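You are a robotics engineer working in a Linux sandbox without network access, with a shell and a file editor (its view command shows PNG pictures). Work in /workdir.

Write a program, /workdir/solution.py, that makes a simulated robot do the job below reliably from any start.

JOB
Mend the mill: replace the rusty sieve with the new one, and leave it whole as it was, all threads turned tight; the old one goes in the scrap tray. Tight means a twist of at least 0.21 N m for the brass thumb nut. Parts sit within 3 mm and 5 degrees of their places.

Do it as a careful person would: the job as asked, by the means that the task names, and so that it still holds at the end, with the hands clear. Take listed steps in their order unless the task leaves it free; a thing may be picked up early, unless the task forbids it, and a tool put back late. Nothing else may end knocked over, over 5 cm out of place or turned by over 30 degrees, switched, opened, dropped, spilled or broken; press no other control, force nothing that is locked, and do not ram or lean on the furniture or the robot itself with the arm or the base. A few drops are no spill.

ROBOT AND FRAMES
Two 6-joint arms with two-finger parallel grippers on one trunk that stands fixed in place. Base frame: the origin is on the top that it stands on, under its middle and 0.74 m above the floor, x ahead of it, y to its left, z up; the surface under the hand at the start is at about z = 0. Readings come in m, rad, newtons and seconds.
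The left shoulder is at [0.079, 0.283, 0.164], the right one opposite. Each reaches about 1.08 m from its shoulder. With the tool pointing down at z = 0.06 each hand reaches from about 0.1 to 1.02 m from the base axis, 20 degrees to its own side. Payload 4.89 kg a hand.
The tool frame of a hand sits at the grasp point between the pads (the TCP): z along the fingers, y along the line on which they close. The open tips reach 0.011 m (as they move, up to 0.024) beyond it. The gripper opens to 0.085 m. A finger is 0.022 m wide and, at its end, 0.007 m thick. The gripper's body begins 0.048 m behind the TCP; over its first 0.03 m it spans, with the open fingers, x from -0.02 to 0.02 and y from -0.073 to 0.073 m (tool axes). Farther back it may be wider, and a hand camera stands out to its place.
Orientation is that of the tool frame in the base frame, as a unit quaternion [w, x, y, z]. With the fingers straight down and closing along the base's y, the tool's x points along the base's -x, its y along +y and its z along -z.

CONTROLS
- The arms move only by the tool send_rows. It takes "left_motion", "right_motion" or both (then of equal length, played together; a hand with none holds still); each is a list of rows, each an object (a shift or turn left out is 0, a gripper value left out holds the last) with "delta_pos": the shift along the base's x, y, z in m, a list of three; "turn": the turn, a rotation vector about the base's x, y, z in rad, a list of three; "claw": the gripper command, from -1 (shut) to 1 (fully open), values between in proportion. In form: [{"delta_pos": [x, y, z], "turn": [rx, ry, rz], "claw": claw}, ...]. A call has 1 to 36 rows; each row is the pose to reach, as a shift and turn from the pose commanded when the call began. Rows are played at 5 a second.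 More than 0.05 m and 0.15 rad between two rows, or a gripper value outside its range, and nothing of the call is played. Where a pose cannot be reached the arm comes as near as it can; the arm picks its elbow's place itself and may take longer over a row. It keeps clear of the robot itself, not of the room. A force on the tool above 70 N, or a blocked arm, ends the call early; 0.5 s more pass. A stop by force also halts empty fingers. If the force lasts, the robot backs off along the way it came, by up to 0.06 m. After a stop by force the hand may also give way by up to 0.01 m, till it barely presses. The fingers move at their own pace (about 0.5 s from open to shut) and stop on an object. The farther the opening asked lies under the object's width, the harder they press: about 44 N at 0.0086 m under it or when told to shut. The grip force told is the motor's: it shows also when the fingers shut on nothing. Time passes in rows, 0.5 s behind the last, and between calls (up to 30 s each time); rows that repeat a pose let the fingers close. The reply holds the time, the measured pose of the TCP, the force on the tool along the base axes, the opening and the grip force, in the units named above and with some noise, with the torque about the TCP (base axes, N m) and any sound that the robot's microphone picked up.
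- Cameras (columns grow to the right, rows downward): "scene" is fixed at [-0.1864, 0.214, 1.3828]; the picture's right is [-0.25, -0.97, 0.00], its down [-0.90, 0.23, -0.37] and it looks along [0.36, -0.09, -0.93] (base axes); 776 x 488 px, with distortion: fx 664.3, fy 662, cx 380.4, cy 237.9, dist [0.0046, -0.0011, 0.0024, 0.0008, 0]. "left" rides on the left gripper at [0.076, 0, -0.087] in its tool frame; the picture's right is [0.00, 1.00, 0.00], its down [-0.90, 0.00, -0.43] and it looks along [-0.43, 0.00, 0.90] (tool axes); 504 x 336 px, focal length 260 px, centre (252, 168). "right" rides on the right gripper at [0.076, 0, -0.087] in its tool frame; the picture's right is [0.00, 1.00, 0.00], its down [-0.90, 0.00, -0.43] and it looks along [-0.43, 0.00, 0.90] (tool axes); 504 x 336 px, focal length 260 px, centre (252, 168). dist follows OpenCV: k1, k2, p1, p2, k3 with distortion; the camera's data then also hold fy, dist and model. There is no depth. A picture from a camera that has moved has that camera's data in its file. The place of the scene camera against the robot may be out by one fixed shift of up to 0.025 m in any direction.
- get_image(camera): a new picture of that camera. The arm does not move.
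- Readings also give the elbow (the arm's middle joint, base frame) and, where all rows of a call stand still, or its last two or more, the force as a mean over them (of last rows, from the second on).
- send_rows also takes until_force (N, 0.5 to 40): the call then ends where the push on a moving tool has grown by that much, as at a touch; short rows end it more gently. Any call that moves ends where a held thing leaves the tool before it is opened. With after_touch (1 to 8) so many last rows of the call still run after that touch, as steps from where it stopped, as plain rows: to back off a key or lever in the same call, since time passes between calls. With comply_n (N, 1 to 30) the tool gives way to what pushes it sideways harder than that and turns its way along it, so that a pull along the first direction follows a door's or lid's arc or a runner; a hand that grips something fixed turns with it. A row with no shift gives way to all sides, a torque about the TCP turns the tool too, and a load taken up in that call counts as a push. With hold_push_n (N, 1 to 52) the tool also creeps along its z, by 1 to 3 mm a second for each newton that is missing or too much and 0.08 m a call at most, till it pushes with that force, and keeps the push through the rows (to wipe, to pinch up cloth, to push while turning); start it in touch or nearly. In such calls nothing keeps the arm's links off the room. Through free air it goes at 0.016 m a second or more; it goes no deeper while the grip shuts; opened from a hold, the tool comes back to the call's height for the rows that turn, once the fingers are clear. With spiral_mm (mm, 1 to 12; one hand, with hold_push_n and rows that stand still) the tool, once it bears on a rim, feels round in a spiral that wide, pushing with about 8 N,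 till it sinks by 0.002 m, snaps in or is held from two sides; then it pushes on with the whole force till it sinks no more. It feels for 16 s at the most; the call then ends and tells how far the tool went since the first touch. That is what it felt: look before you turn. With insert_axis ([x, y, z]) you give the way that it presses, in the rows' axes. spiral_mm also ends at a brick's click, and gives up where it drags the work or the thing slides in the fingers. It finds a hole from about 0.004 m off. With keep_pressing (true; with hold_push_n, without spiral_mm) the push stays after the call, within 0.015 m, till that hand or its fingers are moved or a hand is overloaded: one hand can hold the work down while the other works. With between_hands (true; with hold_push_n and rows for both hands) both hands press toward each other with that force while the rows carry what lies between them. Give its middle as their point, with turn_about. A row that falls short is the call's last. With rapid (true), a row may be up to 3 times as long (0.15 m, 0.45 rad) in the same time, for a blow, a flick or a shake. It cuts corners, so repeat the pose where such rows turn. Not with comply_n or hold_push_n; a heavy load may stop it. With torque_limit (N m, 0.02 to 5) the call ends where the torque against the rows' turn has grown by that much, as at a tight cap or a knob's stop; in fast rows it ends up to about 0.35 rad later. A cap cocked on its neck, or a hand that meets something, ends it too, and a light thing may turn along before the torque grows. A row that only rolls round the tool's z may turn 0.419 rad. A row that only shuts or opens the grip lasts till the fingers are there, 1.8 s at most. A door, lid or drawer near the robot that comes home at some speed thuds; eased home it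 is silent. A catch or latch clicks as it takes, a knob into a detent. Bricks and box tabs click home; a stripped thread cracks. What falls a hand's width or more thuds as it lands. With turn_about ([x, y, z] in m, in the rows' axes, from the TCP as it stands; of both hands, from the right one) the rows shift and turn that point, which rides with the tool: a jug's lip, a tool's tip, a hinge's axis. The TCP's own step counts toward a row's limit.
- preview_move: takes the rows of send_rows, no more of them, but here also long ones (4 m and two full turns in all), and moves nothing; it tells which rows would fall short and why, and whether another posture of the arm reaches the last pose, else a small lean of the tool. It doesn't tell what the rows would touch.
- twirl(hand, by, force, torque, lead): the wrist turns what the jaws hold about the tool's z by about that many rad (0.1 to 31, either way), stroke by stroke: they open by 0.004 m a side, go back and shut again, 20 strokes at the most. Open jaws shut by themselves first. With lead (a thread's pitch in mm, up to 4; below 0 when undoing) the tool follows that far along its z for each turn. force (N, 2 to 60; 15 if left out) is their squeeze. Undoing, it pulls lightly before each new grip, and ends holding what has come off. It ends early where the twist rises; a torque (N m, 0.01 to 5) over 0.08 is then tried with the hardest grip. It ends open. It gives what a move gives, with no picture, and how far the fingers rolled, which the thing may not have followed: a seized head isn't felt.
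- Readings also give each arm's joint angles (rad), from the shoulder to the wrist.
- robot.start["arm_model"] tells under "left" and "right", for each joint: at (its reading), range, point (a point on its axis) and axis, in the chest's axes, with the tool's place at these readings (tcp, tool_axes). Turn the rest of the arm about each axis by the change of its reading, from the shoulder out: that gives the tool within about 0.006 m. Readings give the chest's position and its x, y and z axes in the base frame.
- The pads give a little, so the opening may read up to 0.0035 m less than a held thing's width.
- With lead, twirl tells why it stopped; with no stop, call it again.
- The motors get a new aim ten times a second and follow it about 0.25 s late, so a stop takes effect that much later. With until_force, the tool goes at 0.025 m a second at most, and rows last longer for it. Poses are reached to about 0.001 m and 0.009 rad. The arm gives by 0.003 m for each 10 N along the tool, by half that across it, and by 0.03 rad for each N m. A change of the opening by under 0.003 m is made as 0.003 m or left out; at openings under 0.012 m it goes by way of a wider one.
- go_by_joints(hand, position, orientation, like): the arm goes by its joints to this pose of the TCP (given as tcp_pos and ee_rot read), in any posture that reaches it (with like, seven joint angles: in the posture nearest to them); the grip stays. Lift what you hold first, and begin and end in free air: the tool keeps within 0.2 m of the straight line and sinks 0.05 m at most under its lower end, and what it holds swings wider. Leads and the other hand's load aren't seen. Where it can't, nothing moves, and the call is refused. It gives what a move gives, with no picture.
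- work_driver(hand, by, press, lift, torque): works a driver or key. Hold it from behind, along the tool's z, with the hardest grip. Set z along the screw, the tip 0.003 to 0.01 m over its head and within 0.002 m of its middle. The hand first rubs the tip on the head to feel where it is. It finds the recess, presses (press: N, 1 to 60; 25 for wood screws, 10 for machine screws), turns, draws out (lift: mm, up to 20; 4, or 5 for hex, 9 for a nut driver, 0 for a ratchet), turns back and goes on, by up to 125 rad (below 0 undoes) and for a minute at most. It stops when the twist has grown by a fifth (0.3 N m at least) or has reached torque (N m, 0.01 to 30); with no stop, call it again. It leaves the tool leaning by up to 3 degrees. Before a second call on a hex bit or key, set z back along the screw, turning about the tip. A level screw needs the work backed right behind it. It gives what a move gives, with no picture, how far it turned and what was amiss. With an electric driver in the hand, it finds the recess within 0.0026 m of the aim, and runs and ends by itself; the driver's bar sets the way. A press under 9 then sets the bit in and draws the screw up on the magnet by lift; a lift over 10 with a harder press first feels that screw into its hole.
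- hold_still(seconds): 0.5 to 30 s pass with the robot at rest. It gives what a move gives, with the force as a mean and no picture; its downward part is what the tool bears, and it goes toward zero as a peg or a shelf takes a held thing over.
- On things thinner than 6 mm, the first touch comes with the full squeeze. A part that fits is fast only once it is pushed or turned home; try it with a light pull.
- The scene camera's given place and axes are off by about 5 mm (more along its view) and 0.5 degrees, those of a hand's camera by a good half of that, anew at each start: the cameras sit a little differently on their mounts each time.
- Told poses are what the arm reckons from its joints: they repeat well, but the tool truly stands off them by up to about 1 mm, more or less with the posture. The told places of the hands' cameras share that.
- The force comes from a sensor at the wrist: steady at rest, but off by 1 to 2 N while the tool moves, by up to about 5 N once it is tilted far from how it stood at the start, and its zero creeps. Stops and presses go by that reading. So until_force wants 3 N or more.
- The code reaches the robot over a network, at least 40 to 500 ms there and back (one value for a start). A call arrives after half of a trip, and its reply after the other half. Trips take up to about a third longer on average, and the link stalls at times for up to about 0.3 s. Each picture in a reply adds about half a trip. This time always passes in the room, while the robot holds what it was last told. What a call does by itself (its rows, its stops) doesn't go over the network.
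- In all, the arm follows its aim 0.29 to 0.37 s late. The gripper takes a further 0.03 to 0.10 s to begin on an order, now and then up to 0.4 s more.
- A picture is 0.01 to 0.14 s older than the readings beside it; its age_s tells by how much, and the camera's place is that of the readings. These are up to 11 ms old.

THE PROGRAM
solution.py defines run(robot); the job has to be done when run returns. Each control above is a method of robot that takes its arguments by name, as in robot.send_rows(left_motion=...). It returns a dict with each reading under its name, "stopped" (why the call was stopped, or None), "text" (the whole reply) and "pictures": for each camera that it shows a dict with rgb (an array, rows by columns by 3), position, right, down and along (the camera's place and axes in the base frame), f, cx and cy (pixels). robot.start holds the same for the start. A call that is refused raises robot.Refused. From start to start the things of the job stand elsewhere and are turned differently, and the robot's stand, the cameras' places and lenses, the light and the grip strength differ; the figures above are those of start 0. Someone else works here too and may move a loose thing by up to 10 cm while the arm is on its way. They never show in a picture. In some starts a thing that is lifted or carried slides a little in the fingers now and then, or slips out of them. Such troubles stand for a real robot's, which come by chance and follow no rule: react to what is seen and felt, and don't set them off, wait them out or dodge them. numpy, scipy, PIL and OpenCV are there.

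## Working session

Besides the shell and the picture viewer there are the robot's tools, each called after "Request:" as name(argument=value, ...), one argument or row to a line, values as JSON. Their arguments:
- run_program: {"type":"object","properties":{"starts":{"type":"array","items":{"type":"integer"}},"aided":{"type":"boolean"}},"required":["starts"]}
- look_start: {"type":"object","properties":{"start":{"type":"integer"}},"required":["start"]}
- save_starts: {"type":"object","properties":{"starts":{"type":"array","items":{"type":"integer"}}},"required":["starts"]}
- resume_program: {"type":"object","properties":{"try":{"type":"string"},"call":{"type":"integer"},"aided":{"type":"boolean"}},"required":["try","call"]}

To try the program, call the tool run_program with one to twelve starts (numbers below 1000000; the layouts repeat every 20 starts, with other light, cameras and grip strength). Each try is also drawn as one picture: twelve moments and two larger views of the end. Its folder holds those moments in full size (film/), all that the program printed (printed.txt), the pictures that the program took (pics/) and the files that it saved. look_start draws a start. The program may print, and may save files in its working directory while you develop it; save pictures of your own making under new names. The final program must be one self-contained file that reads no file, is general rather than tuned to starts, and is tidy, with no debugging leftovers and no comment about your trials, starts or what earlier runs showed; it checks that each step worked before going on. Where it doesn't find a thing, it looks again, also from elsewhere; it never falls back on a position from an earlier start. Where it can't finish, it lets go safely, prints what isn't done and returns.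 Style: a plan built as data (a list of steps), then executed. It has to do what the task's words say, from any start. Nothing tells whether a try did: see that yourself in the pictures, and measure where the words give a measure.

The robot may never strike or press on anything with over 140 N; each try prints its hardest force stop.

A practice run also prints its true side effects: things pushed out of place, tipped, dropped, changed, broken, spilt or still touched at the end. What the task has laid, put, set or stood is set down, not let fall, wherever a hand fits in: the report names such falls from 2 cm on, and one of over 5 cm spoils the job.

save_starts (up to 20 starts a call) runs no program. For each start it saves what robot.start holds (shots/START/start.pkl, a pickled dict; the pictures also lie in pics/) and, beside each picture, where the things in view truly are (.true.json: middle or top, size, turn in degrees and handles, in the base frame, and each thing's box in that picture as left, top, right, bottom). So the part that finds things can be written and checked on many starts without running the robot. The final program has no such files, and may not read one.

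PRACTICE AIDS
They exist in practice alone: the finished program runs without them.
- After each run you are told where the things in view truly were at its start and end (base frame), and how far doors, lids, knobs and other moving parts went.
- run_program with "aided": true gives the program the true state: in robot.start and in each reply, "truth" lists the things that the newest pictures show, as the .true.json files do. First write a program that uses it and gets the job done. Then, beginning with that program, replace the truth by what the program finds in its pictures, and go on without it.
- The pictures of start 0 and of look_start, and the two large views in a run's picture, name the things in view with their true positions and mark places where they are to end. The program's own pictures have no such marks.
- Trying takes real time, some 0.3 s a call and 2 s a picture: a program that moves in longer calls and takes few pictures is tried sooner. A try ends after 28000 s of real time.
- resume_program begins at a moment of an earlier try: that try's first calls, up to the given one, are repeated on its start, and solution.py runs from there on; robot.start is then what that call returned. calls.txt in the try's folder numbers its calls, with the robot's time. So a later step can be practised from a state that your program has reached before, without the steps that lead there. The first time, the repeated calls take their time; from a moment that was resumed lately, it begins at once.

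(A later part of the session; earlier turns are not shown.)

View /workdir/v/m1.png

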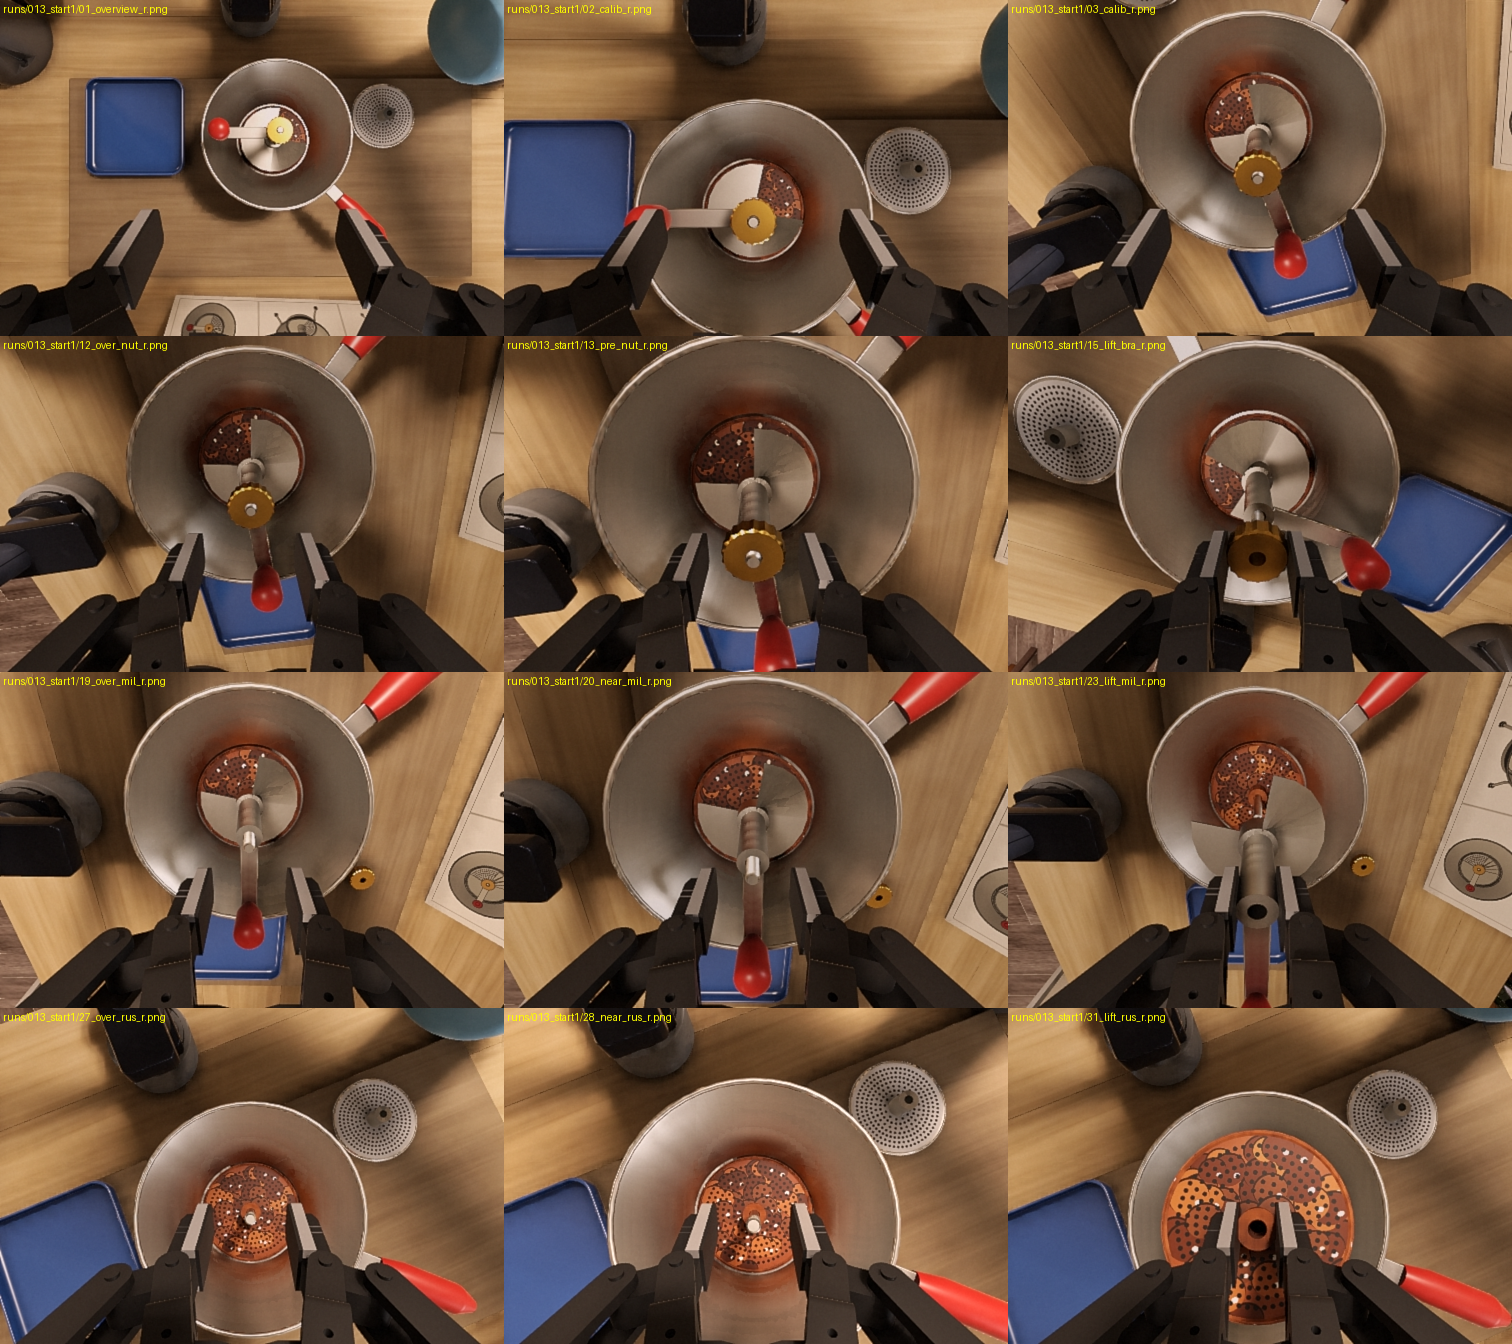

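View /workdir/v/m2.png

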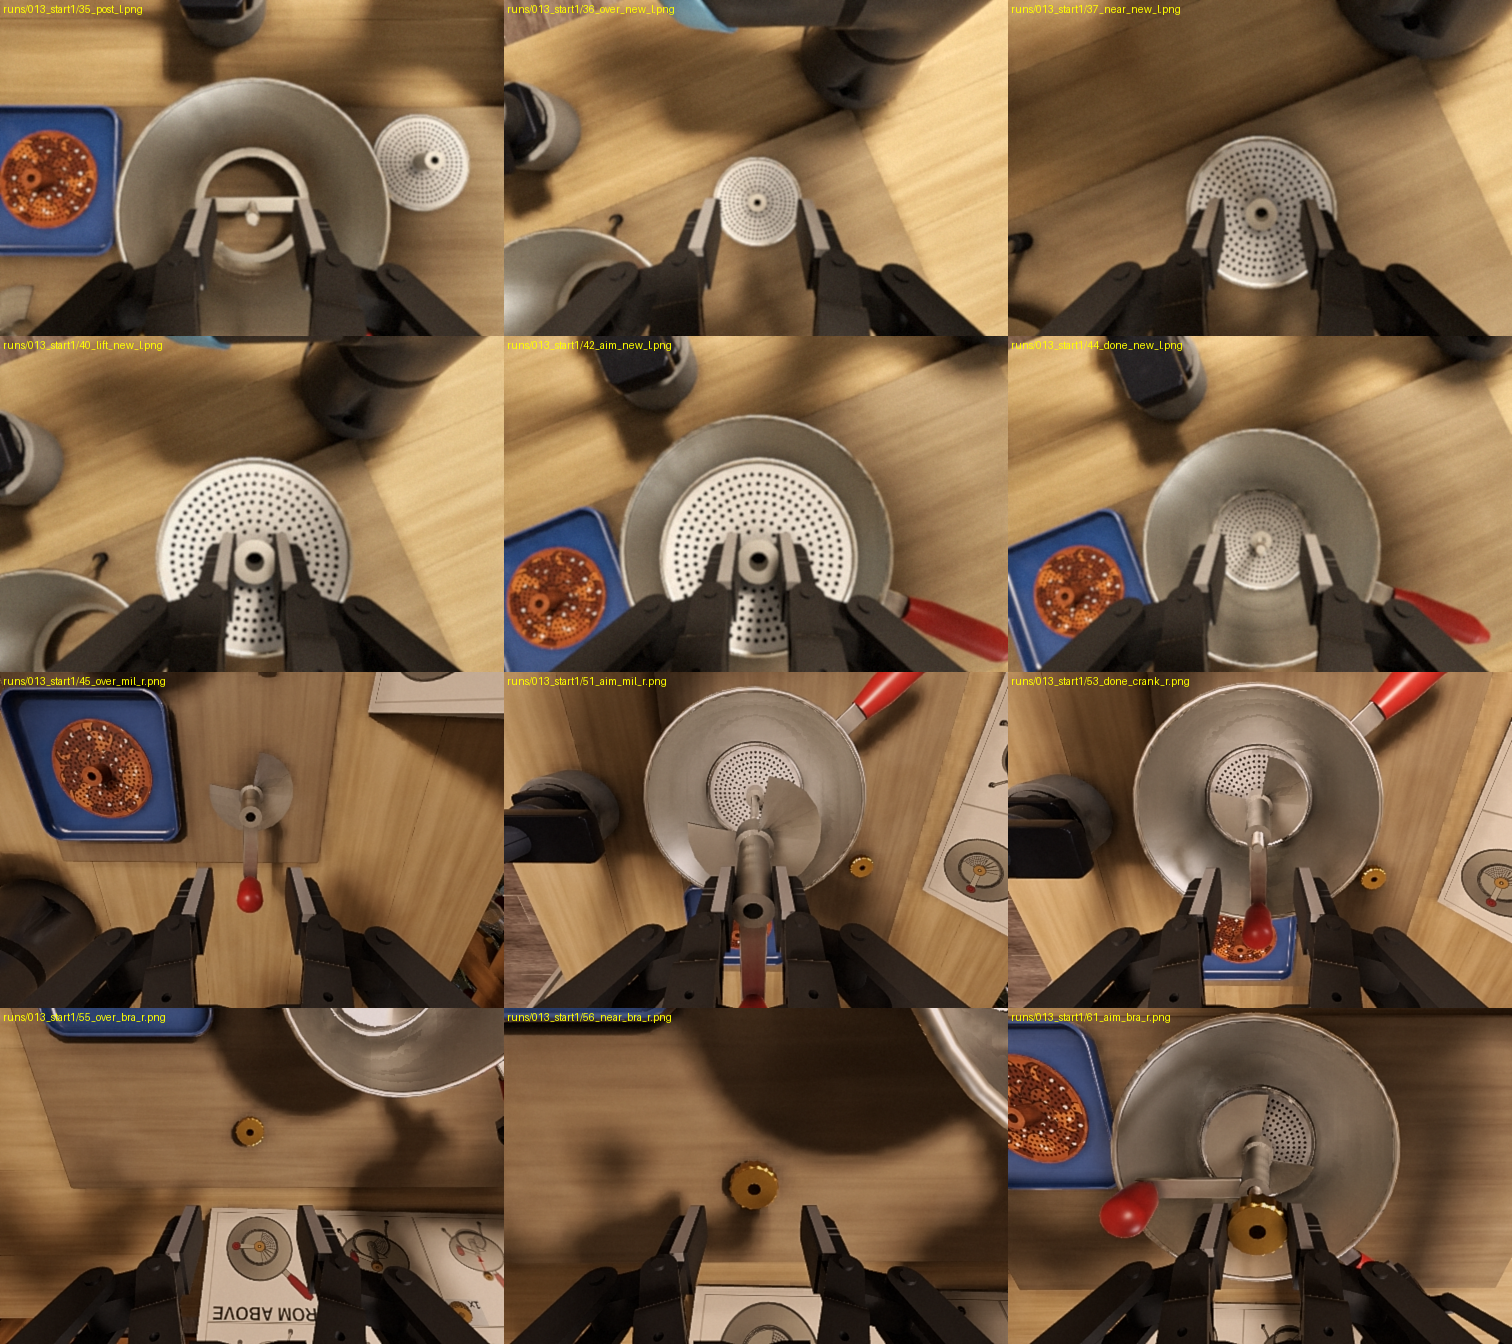

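```bash
cd /workdir && for s in 1 3 4 5 6 7 8 9 10 11 12 13; do echo "== $s"; grep -nE "LOST|MOVED|NOT UP|SPIRAL|^END" runs/013_start$s/log.txt | cut -c1-260; done; cat runs/013_start4/printed.txt | tail -20
```

```text
== 1
154:[408.9] SPIRAL right p=[0.235  0.0346 0.1738] yaw=-0.1 F=[0.2, 0.5, 1.2] M=[-0.09, 0.1, 0.04] w=0.0313 g=40.0 stopped in row 5 (right hand): it sank and bears again, or is held from two sides; the com
198:END [('veget', [0.259, 0.058, 0.085], -90.0, 0), ('new s', [0.236, 0.035, 0.06], -90.0, 0), ('mill ', [0.236, 0.018, 0.114], -88.0, 0), ('brass', [0.235, 0.034, 0.146], -1.0, 0), ('rusty', [0.21, -0.192, 0.028], -90.0, 0)]
== 3
107:LOST new sieve stopped in row 6 (left hand): the held thing left the tool; the commanded pose is now the measured one ['stopped in row 6 (left hand): the held thing left the tool; the commanded pose is now the measured one']
115:MOVED
125:LOST new sieve None []
139:LOST new sieve None []
151:LOST new sieve None []
173:[359.5] SPIRAL right p=[0.1799 0.1675 0.2529] yaw=90.7 F=[1.1, -6.6, 6.6] M=[-0.23, -0.33, 0.02] w=0.0189 g=26.4 
176:[378.1] SPIRAL right p=[0.1829 0.1707 0.2526] yaw=92.4 F=[-0.7, -0.9, -0.4] M=[0.14, -0.09, -0.02] w=0.0185 g=26.6 
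179:[396.6] SPIRAL right p=[0.1859 0.1737 0.2512] yaw=93.1 F=[0.3, -3.4, 2.6] M=[0.02, -0.02, 0.0] w=0.0185 g=26.2 
182:[415.1] SPIRAL right p=[0.1877 0.1773 0.2504] yaw=93.5 F=[-0.1, -1.7, 0.4] M=[-0.02, -0.03, 0.03] w=0.0185 g=26.0 
275:END [('veget', [0.202, 0.293, 0.076], -88.0, 62), ('new s', [0.238, 0.274, 0.024], -86.0, 0), ('mill ', [0.27, -0.054, 0.084], -40.0, 15), ('brass', [0.265, 0.164, 0.021], 12.0, 0), ('rusty', [0.223, -0.164, 0.028], -93.0, 0)]
== 4
68:LOST brass thumb nut stopped in row 5 (right hand): the held thing left the tool; the commanded pose is now the measured one ['stopped in row 5 (right hand): the held thing left the tool; the commanded pose is now the measured one']
72:NOT UPRIGHT {'name': 'brass thumb nut', 'centre': [0.266, 0.021, 0.064], 'size': [0.032, 0.032, 0.017], 'yaw': 93.0, 'tilt': 179, 'foot_top_z': [0.055, 0.073]}
== 5
136:[295.2] SPIRAL right p=[0.2439 0.0557 0.138 ] yaw=88.9 F=[-1.8, -1.9, -0.8] M=[-0.05, 0.05, 0.0] w=0.0201 g=41.3 stopped in row 5 (right hand): it sank and bears again, or is held from two sides; the com
200:END [('veget', [0.268, 0.08, 0.085], -91.0, 0), ('new s', [0.244, 0.056, 0.06], -91.0, 0), ('mill ', [0.244, 0.04, 0.114], -91.0, 0), ('brass', [0.244, 0.057, 0.146], -8.0, 0), ('rusty', [0.212, -0.169, 0.028], -91.0, 0)]
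== 6
105:MOVED
113:LOST new sieve None []
123:LOST new sieve None []
133:LOST new sieve None []
143:LOST new sieve None []
181:[363.3] SPIRAL right p=[0.2365 0.0056 0.1739] yaw=0.5 F=[0.1, -0.1, -0.2] M=[0.04, -0.04, -0.01] w=0.0307 g=25.9 stopped in row 5 (right hand): it sank and bears again, or is held from two sides; the com
224:END [('veget', [0.261, 0.029, 0.085], -92.0, 0), ('new s', [0.188, 0.149, 0.024], -94.0, 0), ('mill ', [0.236, -0.01, 0.108], -92.0, 0), ('brass', [0.237, 0.006, 0.146], 14.0, 0), ('rusty', [0.204, -0.212, 0.028], -92.0, 0)]
== 7
192:END [('veget', [0.308, 0.021, 0.085], -88.0, 0), ('new s', [0.285, -0.003, 0.06], -88.0, 0), ('mill ', [0.285, -0.02, 0.114], -88.0, 0), ('brass', [0.285, -0.004, 0.146], 29.0, 0), ('rusty', [0.269, -0.23, 0.028], -88.0, 0)]
== 8
106:MOVED
114:LOST new sieve None ['stops so far: 1, the hardest at 70 N']
125:LOST new sieve None ['stops so far: 2, the hardest at 70 N']
135:LOST new sieve None ['stops so far: 3, the hardest at 70 N']
145:LOST new sieve None ['stops so far: 4, the hardest at 79 N']
224:END [('veget', [0.321, 0.024, 0.085], -87.0, 0), ('new s', [0.247, 0.123, 0.024], -88.0, 0), ('mill ', [0.299, -0.018, 0.108], -85.0, 0), ('brass', [0.299, -0.001, 0.146], 32.0, 0), ('rusty', [0.279, -0.222, 0.028], -87.0, 0)]
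== 9
154:[363.0] SPIRAL right p=[0.2863 0.0233 0.174 ] yaw=0.1 F=[0.4, 0.2, 0.5] M=[0.08, 0.03, 0.02] w=0.032 g=27.8 stopped in row 5 (right hand): it sank and bears again, or is held from two sides; the com
198:END [('veget', [0.311, 0.046, 0.085], -91.0, 0), ('new s', [0.286, 0.024, 0.06], -91.0, 0), ('mill ', [0.287, 0.007, 0.114], -88.0, 0), ('brass', [0.286, 0.023, 0.146], 4.0, 0), ('rusty', [0.258, -0.202, 0.028], -91.0, 0)]
== 10
113:[261.9] SPIRAL left p=[ 0.2995 -0.0141  0.1086] yaw=-20.6 F=[-1.1, 1.2, 0.3] M=[-0.15, -0.13, 0.08] w=0.0182 g=31.1 
134:[324.8] SPIRAL right p=[ 0.2934 -0.0099  0.1375] yaw=-87.1 F=[1.3, 0.7, 1.8] M=[0.2, 0.06, 0.02] w=0.0201 g=35.2 
201:END [('veget', [0.314, 0.015, 0.085], -88.0, 0), ('new s', [0.291, -0.009, 0.06], -88.0, 0), ('mill ', [0.292, -0.026, 0.114], -87.0, 0), ('brass', [0.291, -0.01, 0.146], 7.0, 0), ('rusty', [0.276, -0.237, 0.028], -88.0, 0)]
== 11
113:[295.8] SPIRAL left p=[0.2933 0.0227 0.0831] yaw=-21.6 F=[0.8, 1.0, -0.6] M=[-0.16, 0.09, 0.09] w=0.0184 g=29.1 
193:END [('veget', [0.31, 0.049, 0.085], -89.0, 0), ('new s', [0.286, 0.025, 0.06], -89.0, 0), ('mill ', [0.287, 0.009, 0.114], -88.0, 0), ('brass', [0.286, 0.025, 0.146], 8.0, 0), ('rusty', [0.264, -0.202, 0.028], -89.0, 0)]
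== 12
155:[329.7] SPIRAL right p=[0.2858 0.0033 0.1739] yaw=-0.2 F=[-0.2, -0.7, 0.6] M=[0.13, -0.02, 0.0] w=0.0318 g=35.4 stopped in row 5 (right hand): it sank and bears again, or is held from two sides; the com
199:END [('veget', [0.311, 0.026, 0.085], -92.0, 0), ('new s', [0.286, 0.002, 0.06], -92.0, 0), ('mill ', [0.286, -0.013, 0.114], -89.0, 0), ('brass', [0.286, 0.003, 0.146], 1.0, 0), ('rusty', [0.251, -0.221, 0.028], -92.0, 0)]
== 13
118:[259.3] SPIRAL left p=[0.2396 0.0224 0.0873] yaw=-22.7 F=[-3.8, -0.2, 0.4] M=[0.07, 0.11, -0.06] w=0.0184 g=27.6 stopped in row 5 (left hand): it sank and bears again, or is held from two sides; the comm
121:[265.9] SPIRAL left p=[0.239  0.0252 0.087 ] yaw=-22.6 F=[0.2, -1.0, -0.7] M=[0.19, 0.09, -0.09] w=0.0184 g=28.4 stopped in row 5 (left hand): it sank and bears again, or is held from two sides; the comm
124:[284.4] SPIRAL left p=[0.2352 0.0227 0.084 ] yaw=-20.9 F=[-0.3, 0.7, 3.0] M=[0.15, 0.15, -0.11] w=0.0184 g=28.0 
127:[293.9] SPIRAL left p=[0.2355 0.0247 0.0825] yaw=-18.7 F=[0.8, -2.0, -1.1] M=[0.14, 0.18, -0.08] w=0.0184 g=27.7 stopped in row 5 (left hand): it sank and bears again, or is held from two sides; the comm
148:[341.2] SPIRAL right p=[0.2303 0.0277 0.1427] yaw=91.3 F=[-0.2, 0.4, -0.7] M=[-0.1, 0.0, 0.0] w=0.02 g=30.6 
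172:[388.4] SPIRAL right p=[0.2298 0.0278 0.1741] yaw=0.6 F=[0.0, -2.3, 0.5] M=[-0.04, 0.03, 0.02] w=0.0317 g=32.3 stopped in row 5 (right hand): it sank and bears again, or is held from two sides; the com
216:END [('veget', [0.254, 0.051, 0.085], -92.0, 0), ('new s', [0.229, 0.028, 0.06], -86.0, 0), ('mill ', [0.23, 0.011, 0.114], -87.0, 0), ('brass', [0.229, 0.027, 0.146], 4.0, 0), ('rusty', [0.21, -0.201, 0.028], -90.0, 0)]
```

```bash
cd /workdir && grep -n -B12 -A12 "LOST" runs/013_start4/log.txt | cut -c1-250; echo; grep -n -B6 -A40 "LOST" runs/013_start3/log.txt | cut -c1-220 | head -90
```

```text
56-[151.4] roll q6=-2.602 right p=[0.2425 0.0372 0.1735] yaw=-158.4 F=[0.2, -1.2, -0.3] M=[0.17, 0.04, 0.0] w=0.0316 g=29.7 
57-[153.6] PULL err=[ 0.2  0.4 -0.1] right p=[0.2432 0.0374 0.1791] yaw=-158.4 F=[0.1, -1.0, -1.4] M=[0.14, 0.03, 0.0] w=0.0316 g=30.0 
58-   TRUE off_nut mill crank [0.244, 0.02, 0.114] -88.0 1
59-   TRUE off_nut brass thumb nut [0.243, 0.037, 0.16] 134.0 0
60-[155.7] grip err=[0.4 0.1 0.3] left p=[0.3617 0.1608 0.1148] yaw=-133.9 F=[0.3, 0.6, -0.2] M=[-0.08, 0.02, 0.01] w=0.0496 g=0.0 
61-[157.1]  err=[0.3 0.3 0.4] left p=[0.3806 0.1807 0.1901] yaw=-133.9 F=[0.0, -0.2, -1.0] M=[-0.01, 0.02, -0.01] w=0.0496 g=0.1 
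62-[158.4]  err=[0.1 0.6 0.4] left p=[0.3804 0.181  0.2504] yaw=-133.9 F=[0.3, 0.0, -0.9] M=[-0.02, 0.04, -0.02] w=0.0496 g=0.0 
63-[163.2]  err=[0.2 0.5 0.3] left p=[0.4202 0.4205 0.3603] yaw=0.1 F=[-0.3, -0.5, 0.3] M=[0.07, -0.07, 0.01] w=0.0496 g=0.0 
64-[164.9]  err=[ 0.1  0.5 -0.3] right p=[0.2431 0.0375 0.1937] yaw=-158.4 F=[-0.1, -0.3, -1.2] M=[0.05, 0.0, 0.0] w=0.0316 g=30.4 
65-   TRUE lift_bra brass thumb nut [0.243, 0.037, 0.175] 134.0 0
66-[169.3]  err=[-0.1  0.4 -0.3] right p=[0.2429 0.0374 0.1937] yaw=90.2 F=[-0.2, -0.7, -1.3] M=[0.11, -0.02, 0.02] w=0.0316 g=30.7 
67-[171.2]  err=[-49.   35.8   0. ] right p=[ 0.3447 -0.0363  0.194 ] yaw=90.3 F=[-1.0, -0.2, -0.4] M=[0.01, -0.11, 0.02] w=0.0237 g=0.0 stopped in row 5 (right hand): the held thing left the tool; the commanded pose is now the
68:LOST brass thumb nut stopped in row 5 (right hand): the held thing left the tool; the commanded pose is now the measured one ['stopped in row 5 (right hand): the held thing left the tool; the commanded pose is now the measured one']
69-   TRUE lost brass thumb nut [0.266, 0.021, 0.064] 93.0 179
70-[173.5] grip err=[ 0.   0.1 -0.1] right p=[ 0.3447 -0.0362  0.1939] yaw=90.3 F=[-1.1, -0.1, -0.1] M=[0.0, -0.13, 0.02] w=0.0396 g=0.0 
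71-[175.1]  err=[-0.2  0.2  0. ] right p=[ 0.3445 -0.0361  0.25  ] yaw=90.3 F=[-0.3, 0.2, -0.9] M=[-0.03, -0.02, 0.0] w=0.0396 g=0.1 
72-NOT UPRIGHT {'name': 'brass thumb nut', 'centre': [0.266, 0.021, 0.064], 'size': [0.032, 0.032, 0.017], 'yaw': 93.0, 'tilt': 179, 'foot_top_z': [0.055, 0.073]}
73-[176.7]  err=[-0.1  0.2  0.2] right p=[ 0.3446 -0.0361  0.2802] yaw=90.3 F=[0.0, -1.1, -0.5] M=[0.17, 0.02, 0.0] w=0.0396 g=0.0 
74-[180.4] look err=[0.2 0.5 0.4] right p=[0.2954 0.0215 0.3134] yaw=0.0 F=[1.1, -1.6, 0.3] M=[0.2, 0.09, -0.11] w=0.0396 g=0.1 
75-[182.9] look err=[-0.4 -0.5  0.2] right p=[0.2126 0.0205 0.248 ] yaw=0.2 F=[0.9, -0.4, 0.0] M=[0.08, 0.15, 0.02] w=0.0396 g=0.2 
76-[187.1] look err=[ 0.5 -0.3 -0. ] right p=[ 0.2665 -0.0323  0.2478] yaw=90.0 F=[0.1, 0.3, 0.3] M=[-0.03, 0.04, 0.01] w=0.0396 g=0.1 
77-[193.7] look err=[ 0.6  0.5 -0.3] right p=[0.2666 0.0745 0.2475] yaw=-90.2 F=[0.2, -0.4, -0.4] M=[0.07, 0.03, 0.0] w=0.0396 g=0.0 
78-[198.1] look err=[-0.   0.5 -0.2] right p=[0.3585 0.0215 0.2313] yaw=-0.2 F=[1.2, -1.3, 0.4] M=[0.11, 0.02, -0.17] w=0.0396 g=0.0 

101-[226.2]  err=[-0.1  0.7 -0.4] left p=[0.2495 0.0624 0.2196] yaw=-0.2 F=[-1.5, -1.6, 0.9] M=[0.16, -0.28, -0.04] w=0.0387 g=0.1 
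102-[228.2]  err=[-0.4 -0.  -0.4] left p=[0.2068 0.2548 0.2196] yaw=21.5 F=[-1.2, -1.6, 0.8] M=[0.19, -0.24, -0.02] w=0.0387 g=0.1 
103-[230.3]  err=[-0.5  1.  -0.3] left p=[0.2067 0.2558 0.0867] yaw=21.5 F=[-1.1, -1.5, 1.3] M=[0.19, -0.26, -0.01] w=0.0387 g=0.0 
104-[233.4]  err=[0.1 1.  0.3] left p=[0.2073 0.2558 0.0423] yaw=21.5 F=[-1.1, -1.5, 1.0] M=[0.19, -0.23, -0.02] w=0.0387 g=0.0 
105-[235.1] grip err=[0.  1.  0.4] left p=[0.2072 0.2558 0.0424] yaw=21.5 F=[-1.6, -1.6, 1.6] M=[0.21, -0.31, -0.02] w=0.0185 g=27.1 
106-[237.3]  err=[   0.     0.9 -125.6] left p=[0.2072 0.2557 0.0704] yaw=21.5 F=[-1.3, -1.4, 0.6] M=[0.16, -0.22, -0.01] w=0.0096 g=0.0 stopped in row 6 (left hand): the held thing left the tool; the commanded pose is n
107:LOST new sieve stopped in row 6 (left hand): the held thing left the tool; the commanded pose is now the measured one ['stopped in row 6 (left hand): the held thing left the tool; the commanded pose is now the measur
108-[239.2] grip err=[0.2 0.1 0. ] left p=[0.2074 0.2558 0.0704] yaw=21.5 F=[-1.4, -1.4, 0.4] M=[0.16, -0.23, 0.0] w=0.0396 g=0.0 
109-[241.2]  err=[-0.7  0.2  0.1] left p=[0.2065 0.2559 0.2501] yaw=21.5 F=[-1.3, -1.6, 0.4] M=[0.18, -0.21, 0.0] w=0.0396 g=0.0 
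110-[243.7]  err=[-0.3 -0.7 -0.4] left p=[0.2493 0.061  0.1896] yaw=0.1 F=[-1.3, -0.8, 1.0] M=[0.05, -0.26, 0.01] w=0.0396 g=0.0 
111-[245.0]  err=[-0.5 -0.3  0. ] left p=[0.2491 0.0614 0.22  ] yaw=0.1 F=[-1.3, -1.3, 0.6] M=[0.12, -0.24, -0.02] w=0.0396 g=0.0 
112-[247.0]  err=[-0.6 -0.1 -0.6] left p=[0.2055 0.249  0.2194] yaw=-22.6 F=[-1.1, -1.4, 1.1] M=[0.11, -0.26, -0.05] w=0.0396 g=0.0 
113-[249.1]  err=[-0.5 -0.5  0.1] left p=[0.2056 0.2486 0.0871] yaw=-22.5 F=[-1.7, -1.0, 1.7] M=[0.03, -0.37, -0.04] w=0.0396 g=0.0 
114-   TRUE near_new new sieve [0.242, 0.186, 0.024] -91.0 0
115-MOVED
116-[251.0]  err=[-0.7 -0.2 -0.2] left p=[0.2054 0.2489 0.2198] yaw=-22.5 F=[-1.1, -0.8, 1.0] M=[0.04, -0.24, -0.02] w=0.0396 g=0.2 
117-[253.2]  err=[-0.2  0.1 -0.2] left p=[0.249  0.1889 0.2198] yaw=21.1 F=[-1.3, -1.3, 0.7] M=[0.16, -0.22, 0.02] w=0.0396 g=0.0 
118-[255.9]  err=[-0.6  0.6  0.2] left p=[0.2486 0.1894 0.0872] yaw=21.7 F=[-1.7, 2.4, 4.8] M=[0.18, -0.3, 0.05] w=0.0432 g=0.1 
119-   TRUE near_new vegetable mill bowl [0.259, 0.116, 0.093] -96.0 28
120-[258.3]  err=[-1.   0.3 22.5] left p=[0.2482 0.1891 0.0645] yaw=21.3 F=[-2.7, -0.4, 2.9] M=[0.2, -0.26, -0.08] w=0.036 g=0.0 stopped in row 4 (left hand): the force on the tool changed by as much as was asked; the c
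121-   TRUE pre_new vegetable mill bowl [0.256, 0.133, 0.084] -106.0 54
122-[260.4] grip err=[ 1.6 -0.8  1.7] left p=[0.2498 0.1883 0.0662] yaw=21.4 F=[-1.0, -1.3, 8.2] M=[0.14, -0.2, 0.0] w=0.0108 g=0.4 
123-   TRUE grip_new vegetable mill bowl [0.258, 0.135, 0.085] -103.0 57
124-[267.1]  err=[ 0.8 -0.3 -0.2] left p=[0.249  0.1888 0.1958] yaw=21.4 F=[-1.3, -1.5, 0.2] M=[0.17, -0.2, -0.02] w=0.01 g=0.0 
125:LOST new sieve None []
126-   TRUE lost vegetable mill bowl [0.256, 0.133, 0.084] -107.0 54
127-[268.9] grip err=[ 0.9 -0.4 -0.3] left p=[0.2491 0.1887 0.1957] yaw=21.4 F=[-1.4, -1.4, 0.3] M=[0.17, -0.22, -0.01] w=0.04 g=0.2 
128-[270.3]  err=[ 0.9 -0.1 -0.1] left p=[0.2491 0.189  0.2499] yaw=21.5 F=[-1.3, -1.6, 0.5] M=[0.19, -0.23, -0.02] w=0.04 g=0.1 
129-[272.2]  err=[ 0.2 -0.3 -0.8] left p=[0.2343 0.117  0.1892] yaw=0.3 F=[-1.9, 0.0, 0.8] M=[0.09, -0.31, -0.01] w=0.0396 g=0.0 
130-   TRUE post vegetable mill bowl [0.256, 0.13, 0.085] -106.0 52
131-[273.5]  err=[ 0.9 -0.1 -0.2] left p=[0.235  0.1172 0.2198] yaw=0.3 F=[-1.7, -1.4, 1.0] M=[0.15, -0.29, -0.03] w=0.04 g=0.0 
132-[275.1]  err=[ 0.9 -0.3  0. ] left p=[0.2501 0.1885 0.22  ] yaw=21.8 F=[-1.5, -1.6, 0.8] M=[0.2, -0.28, 0.0] w=0.04 g=0.1 
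133-   TRUE over_new vegetable mill bowl [0.256, 0.133, 0.084] -107.0 54
134-[277.3]  err=[ 0.8 -0.4 -0.3] left p=[0.25   0.1884 0.0867] yaw=21.7 F=[-1.7, -1.3, 1.0] M=[0.17, -0.3, 0.03] w=0.04 g=0.0 
135-[279.4]  err=[ 1.2 -0.7 26.6] left p=[0.2504 0.1881 0.0686] yaw=21.7 F=[-1.4, -1.9, 2.6] M=[0.13, -0.29, 0.01] w=0.0372 g=0.9 stopped in row 3 (left hand): the force on the tool changed by as much as was asked; the c
136-   TRUE pre_new vegetable mill bowl [0.257, 0.135, 0.084] -109.0 54
137-[281.1] grip err=[-0.2  0.1 -0.1] left p=[0.2502 0.1882 0.0685] yaw=21.7 F=[-1.3, -1.6, 1.0] M=[0.21, -0.26, -0.02] w=0.0104 g=0.1 
138-[287.6]  err=[-0.5  0.5 -0.2] left p=[0.2499 0.1886 0.1958] yaw=21.7 F=[-1.4, -1.5, 0.4] M=[0.18, -0.22, -0.01] w=0.0104 g=0.1 
139:LOST new sieve None []
140-[289.4] grip err=[-0.4  0.5 -0.3] left p=[0.25   0.1886 0.1957] yaw=21.7 F=[-1.4, -1.6, 0.2] M=[0.19, -0.2, -0.02] w=0.0404 g=0.0 
141-[290.9]  err=[-0.3  0.7  0. ] left p=[0.2501 0.1888 0.25  ] yaw=21.7 F=[-1.2, -1.3, 0.5] M=[0.15, -0.2, 0.0] w=0.0404 g=0.0 
142-[292.8]  err=[-0.5  0.1 -1. ] left p=[0.2341 0.1204 0.189 ] yaw=-0.2 F=[-1.2, -0.3, 1.2] M=[0.12, -0.28, -0.01] w=0.0372 g=0.0 
143-   TRUE post vegetable mill bowl [0.257, 0.133, 0.085] -108.0 53
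144-[294.0]  err=[-0.5  0.7 -0.5] left p=[0.2341 0.121  0.2195] yaw=-0.1 F=[-1.3, -1.2, 0.5] M=[0.12, -0.22, -0.03] w=0.0372 g=0.1 
145-[295.6]  err=[-0.4  0.5 -0.1] left p=[0.2488 0.1893 0.2199] yaw=21.3 F=[-1.3, -1.5, 0.9] M=[0.18, -0.26, 0.0] w=0.0372 g=0.0 
146-   TRUE over_new vegetable mill bowl [0.257, 0.135, 0.084] -109.0 54
147-[297.7]  err=[ 0.1  0.3 -0.5] left p=[0.2493 0.1891 0.0865] yaw=21.1 F=[-1.6, -1.6, 0.8] M=[0.19, -0.28, 0.01] w=0.0372 g=0.1 
148-[299.9]  err=[ 0.  -0.  26.3] left p=[0.2492 0.1888 0.0683] yaw=21.3 F=[-1.5, -1.8, 1.7] M=[0.15, -0.26, 0.01] w=0.0372 g=0.3 stopped in row 4 (left hand): the force on the tool changed by as much as was asked; the c
149-[301.6] grip err=[0. 0. 0.] left p=[0.2492 0.1888 0.0683] yaw=21.3 F=[-1.4, -1.6, 0.7] M=[0.2, -0.24, 0.0] w=0.0104 g=0.1 
150-[308.1]  err=[-0.5  0.4 -0.3] left p=[0.2487 0.1892 0.1957] yaw=21.3 F=[-1.3, -1.7, 0.5] M=[0.19, -0.22, -0.02] w=0.0104 g=0.1 
151:LOST new sieve None []
152-[309.9] grip err=[-0.5  0.3 -0.3] left p=[0.2487 0.1891 0.1957] yaw=21.3 F=[-1.3, -1.5, 0.5] M=[0.18, -0.22, -0.01] w=0.0404 g=0.0 
153-[311.3]  err=[-0.7  0.5  0.1] left p=[0.2485 0.1893 0.2501] yaw=21.3 F=[-1.4, -1.2, 0.5] M=[0.14, -0.24, 0.01] w=0.0404 g=0.1 
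154-[312.6]  err=[-0.6  0.5  0. ] left p=[0.2486 0.1893 0.25  ] yaw=21.3 F=[-1.3, -1.2, 0.3] M=[0.14, -0.2, 0.0] w=0.0404 g=0.1 
155-[315.0]  err=[ 0.5  0.8 -0.7] left p=[0.4205 0.4208 0.3593] yaw=-0.0 F=[-0.1, -0.4, -0.6] M=[0.05, -0.03, 0.01] w=0.0404 g=0.1 
156-[318.9]  err=[0.5 0.6 0.3] right p=[ 0.3825 -0.1874  0.2203] yaw=90.4 F=[-0.1, -1.2, -0.3] M=[0.18, -0.02, -0.03] w=0.038 g=0.0 
157-[320.6]  err=[ 0.5  0.7 -0.5] right p=[ 0.3825 -0.1873  0.1405] yaw=90.5 F=[-1.0, -0.3, 1.6] M=[0.05, -0.12, -0.04] w=0.038 g=0.1 
158-[323.7]  err=[0.6 1.  0.5] right p=[ 0.3826 -0.187   0.0965] yaw=90.5 F=[-0.4, -0.6, 0.1] M=[0.1, -0.04, -0.02] w=0.038 g=0.1 
159-[325.4] grip err=[0.5 1.  0.6] right p=[ 0.3825 -0.187   0.0966] yaw=90.5 F=[0.0, -0.7, 0.0] M=[0.13, 0.02, -0.02] w=0.02 g=31.0 
160-[332.9]  err=[0.7 0.9 0.1] right p=[ 0.3827 -0.1871  0.2501] yaw=90.5 F=[-0.7, -0.7, -1.9] M=[0.12, -0.08, -0.05] w=0.02 g=31.1 
161-   TRUE lift_mil mill crank [0.382, -0.205, 0.225] -91.0 0
162-[336.6]  err=[ 0.3  0.4 -0.3] right p=[0.2274 0.1217 0.2497] yaw=90.5 F=[-0.3, -1.3, -0.5] M=[0.21, -0.03, -0.03] w=0.02 g=30.7 
163-   TRUE carried_mil vegetable mill bowl [0.216, 0.176, 0.074] -116.0 63
164-   TRUE carried_mil new sieve [0.248, 0.187, 0.024] -90.0 0
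165-   TRUE carried_mil mill crank [0.227, 0.104, 0.225] -91.0 0
166-[338.3]  err=[2.3 0.3 6.8] right p=[0.1868 0.1664 0.2548] yaw=90.6 F=[5.1, -6.2, 14.4] M=[-0.17, -0.61, 0.21] w=0.02 g=29.8 
167-[339.5] trim err=[-0.7  0.5  6.3] right p=[0.1838 0.1666 0.2543] yaw=90.6 F=[2.7, -3.3, 13.8] M=[-0.04, -0.36, 0.22] w=0.0192 g=28.6 
168-[340.7] trim err=[-0.8  0.2  6.3] right p=[0.1837 0.1663 0.2543] yaw=90.6 F=[2.5, -1.7, 12.3] M=[0.05, -0.42, 0.19] w=0.0192 g=28.4 
169-   TRUE aim_mil vegetable mill bowl [0.204, 0.193, 0.074] -121.0 63
170-   TRUE aim_mil new sieve [0.237, 0.201, 0.024] -95.0 0
171-   TRUE aim_mil mill crank [0.18, 0.142, 0.241] -106.0 20
172-[342.1] SEAT 0.138 err=[ -1.    0.5 120.4] right p=[0.1835 0.1666 0.2544] yaw=90.6 F=[-0.7, -0.1, 0.7] M=[0.15, -0.15, -0.01] w=0.0192 g=28.9 stopped in row 2 (right hand): the force on the tool changed by as much as
173-[359.5] SPIRAL right p=[0.1799 0.1675 0.2529] yaw=90.7 F=[1.1, -6.6, 6.6] M=[-0.23, -0.33, 0.02] w=0.0189 g=26.4 
174-['the right tool went since the first touch: [-0.0039, 0.0016, -0.0015]', 'the left upper arm leant on something, up to 5 N']
175-[360.6] SEAT 0.138 err=[  0.    0.7 119.1] right p=[0.1799 0.1682 0.2531] yaw=90.6 F=[-0.2, -1.5, 1.2] M=[0.06, -0.18, -0.02] w=0.0189 g=26.3 stopped in row 2 (right hand): the force on the tool changed by as much as
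176-[378.1] SPIRAL right p=[0.1829 0.1707 0.2526] yaw=92.4 F=[-0.7, -0.9, -0.4] M=[0.14, -0.09, -0.02] w=0.0185 g=26.6 
177-['the right tool went since the first touch: [0.0035, 0.0015, -0.0008]']
178-[379.2] SEAT 0.138 err=[ 0.000e+00 -1.000e-01  1.185e+02] right p=[0.1829 0.1706 0.2525] yaw=92.4 F=[-0.8, -1.5, 0.8] M=[0.14, -0.08, -0.02] w=0.0185 g=25.9 stopped in row 2 (right hand): the force on the tool change
179-[396.6] SPIRAL right p=[0.1859 0.1737 0.2512] yaw=93.1 F=[0.3, -3.4, 2.6] M=[0.02, -0.02, 0.0] w=0.0185 g=26.2 
180-['the right tool went since the first touch: [0.0032, 0.0032, -0.0011]']
181-[397.7] SEAT 0.138 err=[-1.000e-01  4.000e-01  1.172e+02] right p=[0.1858 0.1741 0.2512] yaw=93.1 F=[-0.4, -1.4, 0.7] M=[0.09, -0.04, 0.01] w=0.0185 g=26.5 stopped in row 2 (right hand): the force on the tool changed
182-[415.1] SPIRAL right p=[0.1877 0.1773 0.2504] yaw=93.5 F=[-0.1, -1.7, 0.4] M=[-0.02, -0.03, 0.03] w=0.0185 g=26.0 
183-['the right tool went since the first touch: [0.0018, 0.0034, -0.001]']
184-   TRUE seat_mil vegetable mill bowl [0.208, 0.199, 0.074] -126.0 63
185-   TRUE seat_mil mill crank [0.183, 0.149, 0.24] -110.0 21
186-[417.1] grip err=[-0.2 -0.3 -0.1] right p=[0.1875 0.177  0.2503] yaw=93.5 F=[-0.2, -0.6, 0.3] M=[0.08, 0.0, -0.03] w=0.038 g=0.1 
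187-[418.3]  err=[ 0.1  0.1 -1. ] right p=[0.1878 0.1774 0.219 ] yaw=93.5 F=[0.2, -1.4, 0.2] M=[0.18, 0.02, -0.02] w=0.038 g=0.0 
188-   TRUE done_crank mill crank [0.257, -0.054, 0.084] -37.0 15
189-[424.2]  err=[ 0.1  0.6 -0.8] left p=[0.3413 0.2473 0.2562] yaw=-171.9 F=[-1.0, -0.9, 1.1] M=[0.11, -0.2, 0.02] w=0.0512 g=0.0 
190-[425.8]  err=[ 0.3  0.3 -0.4] left p=[0.3618 0.2199 0.163 ] yaw=-172.0 F=[-1.1, -0.7, 0.7] M=[0.07, -0.19, 0.03] w=0.0512 g=0.0 
```

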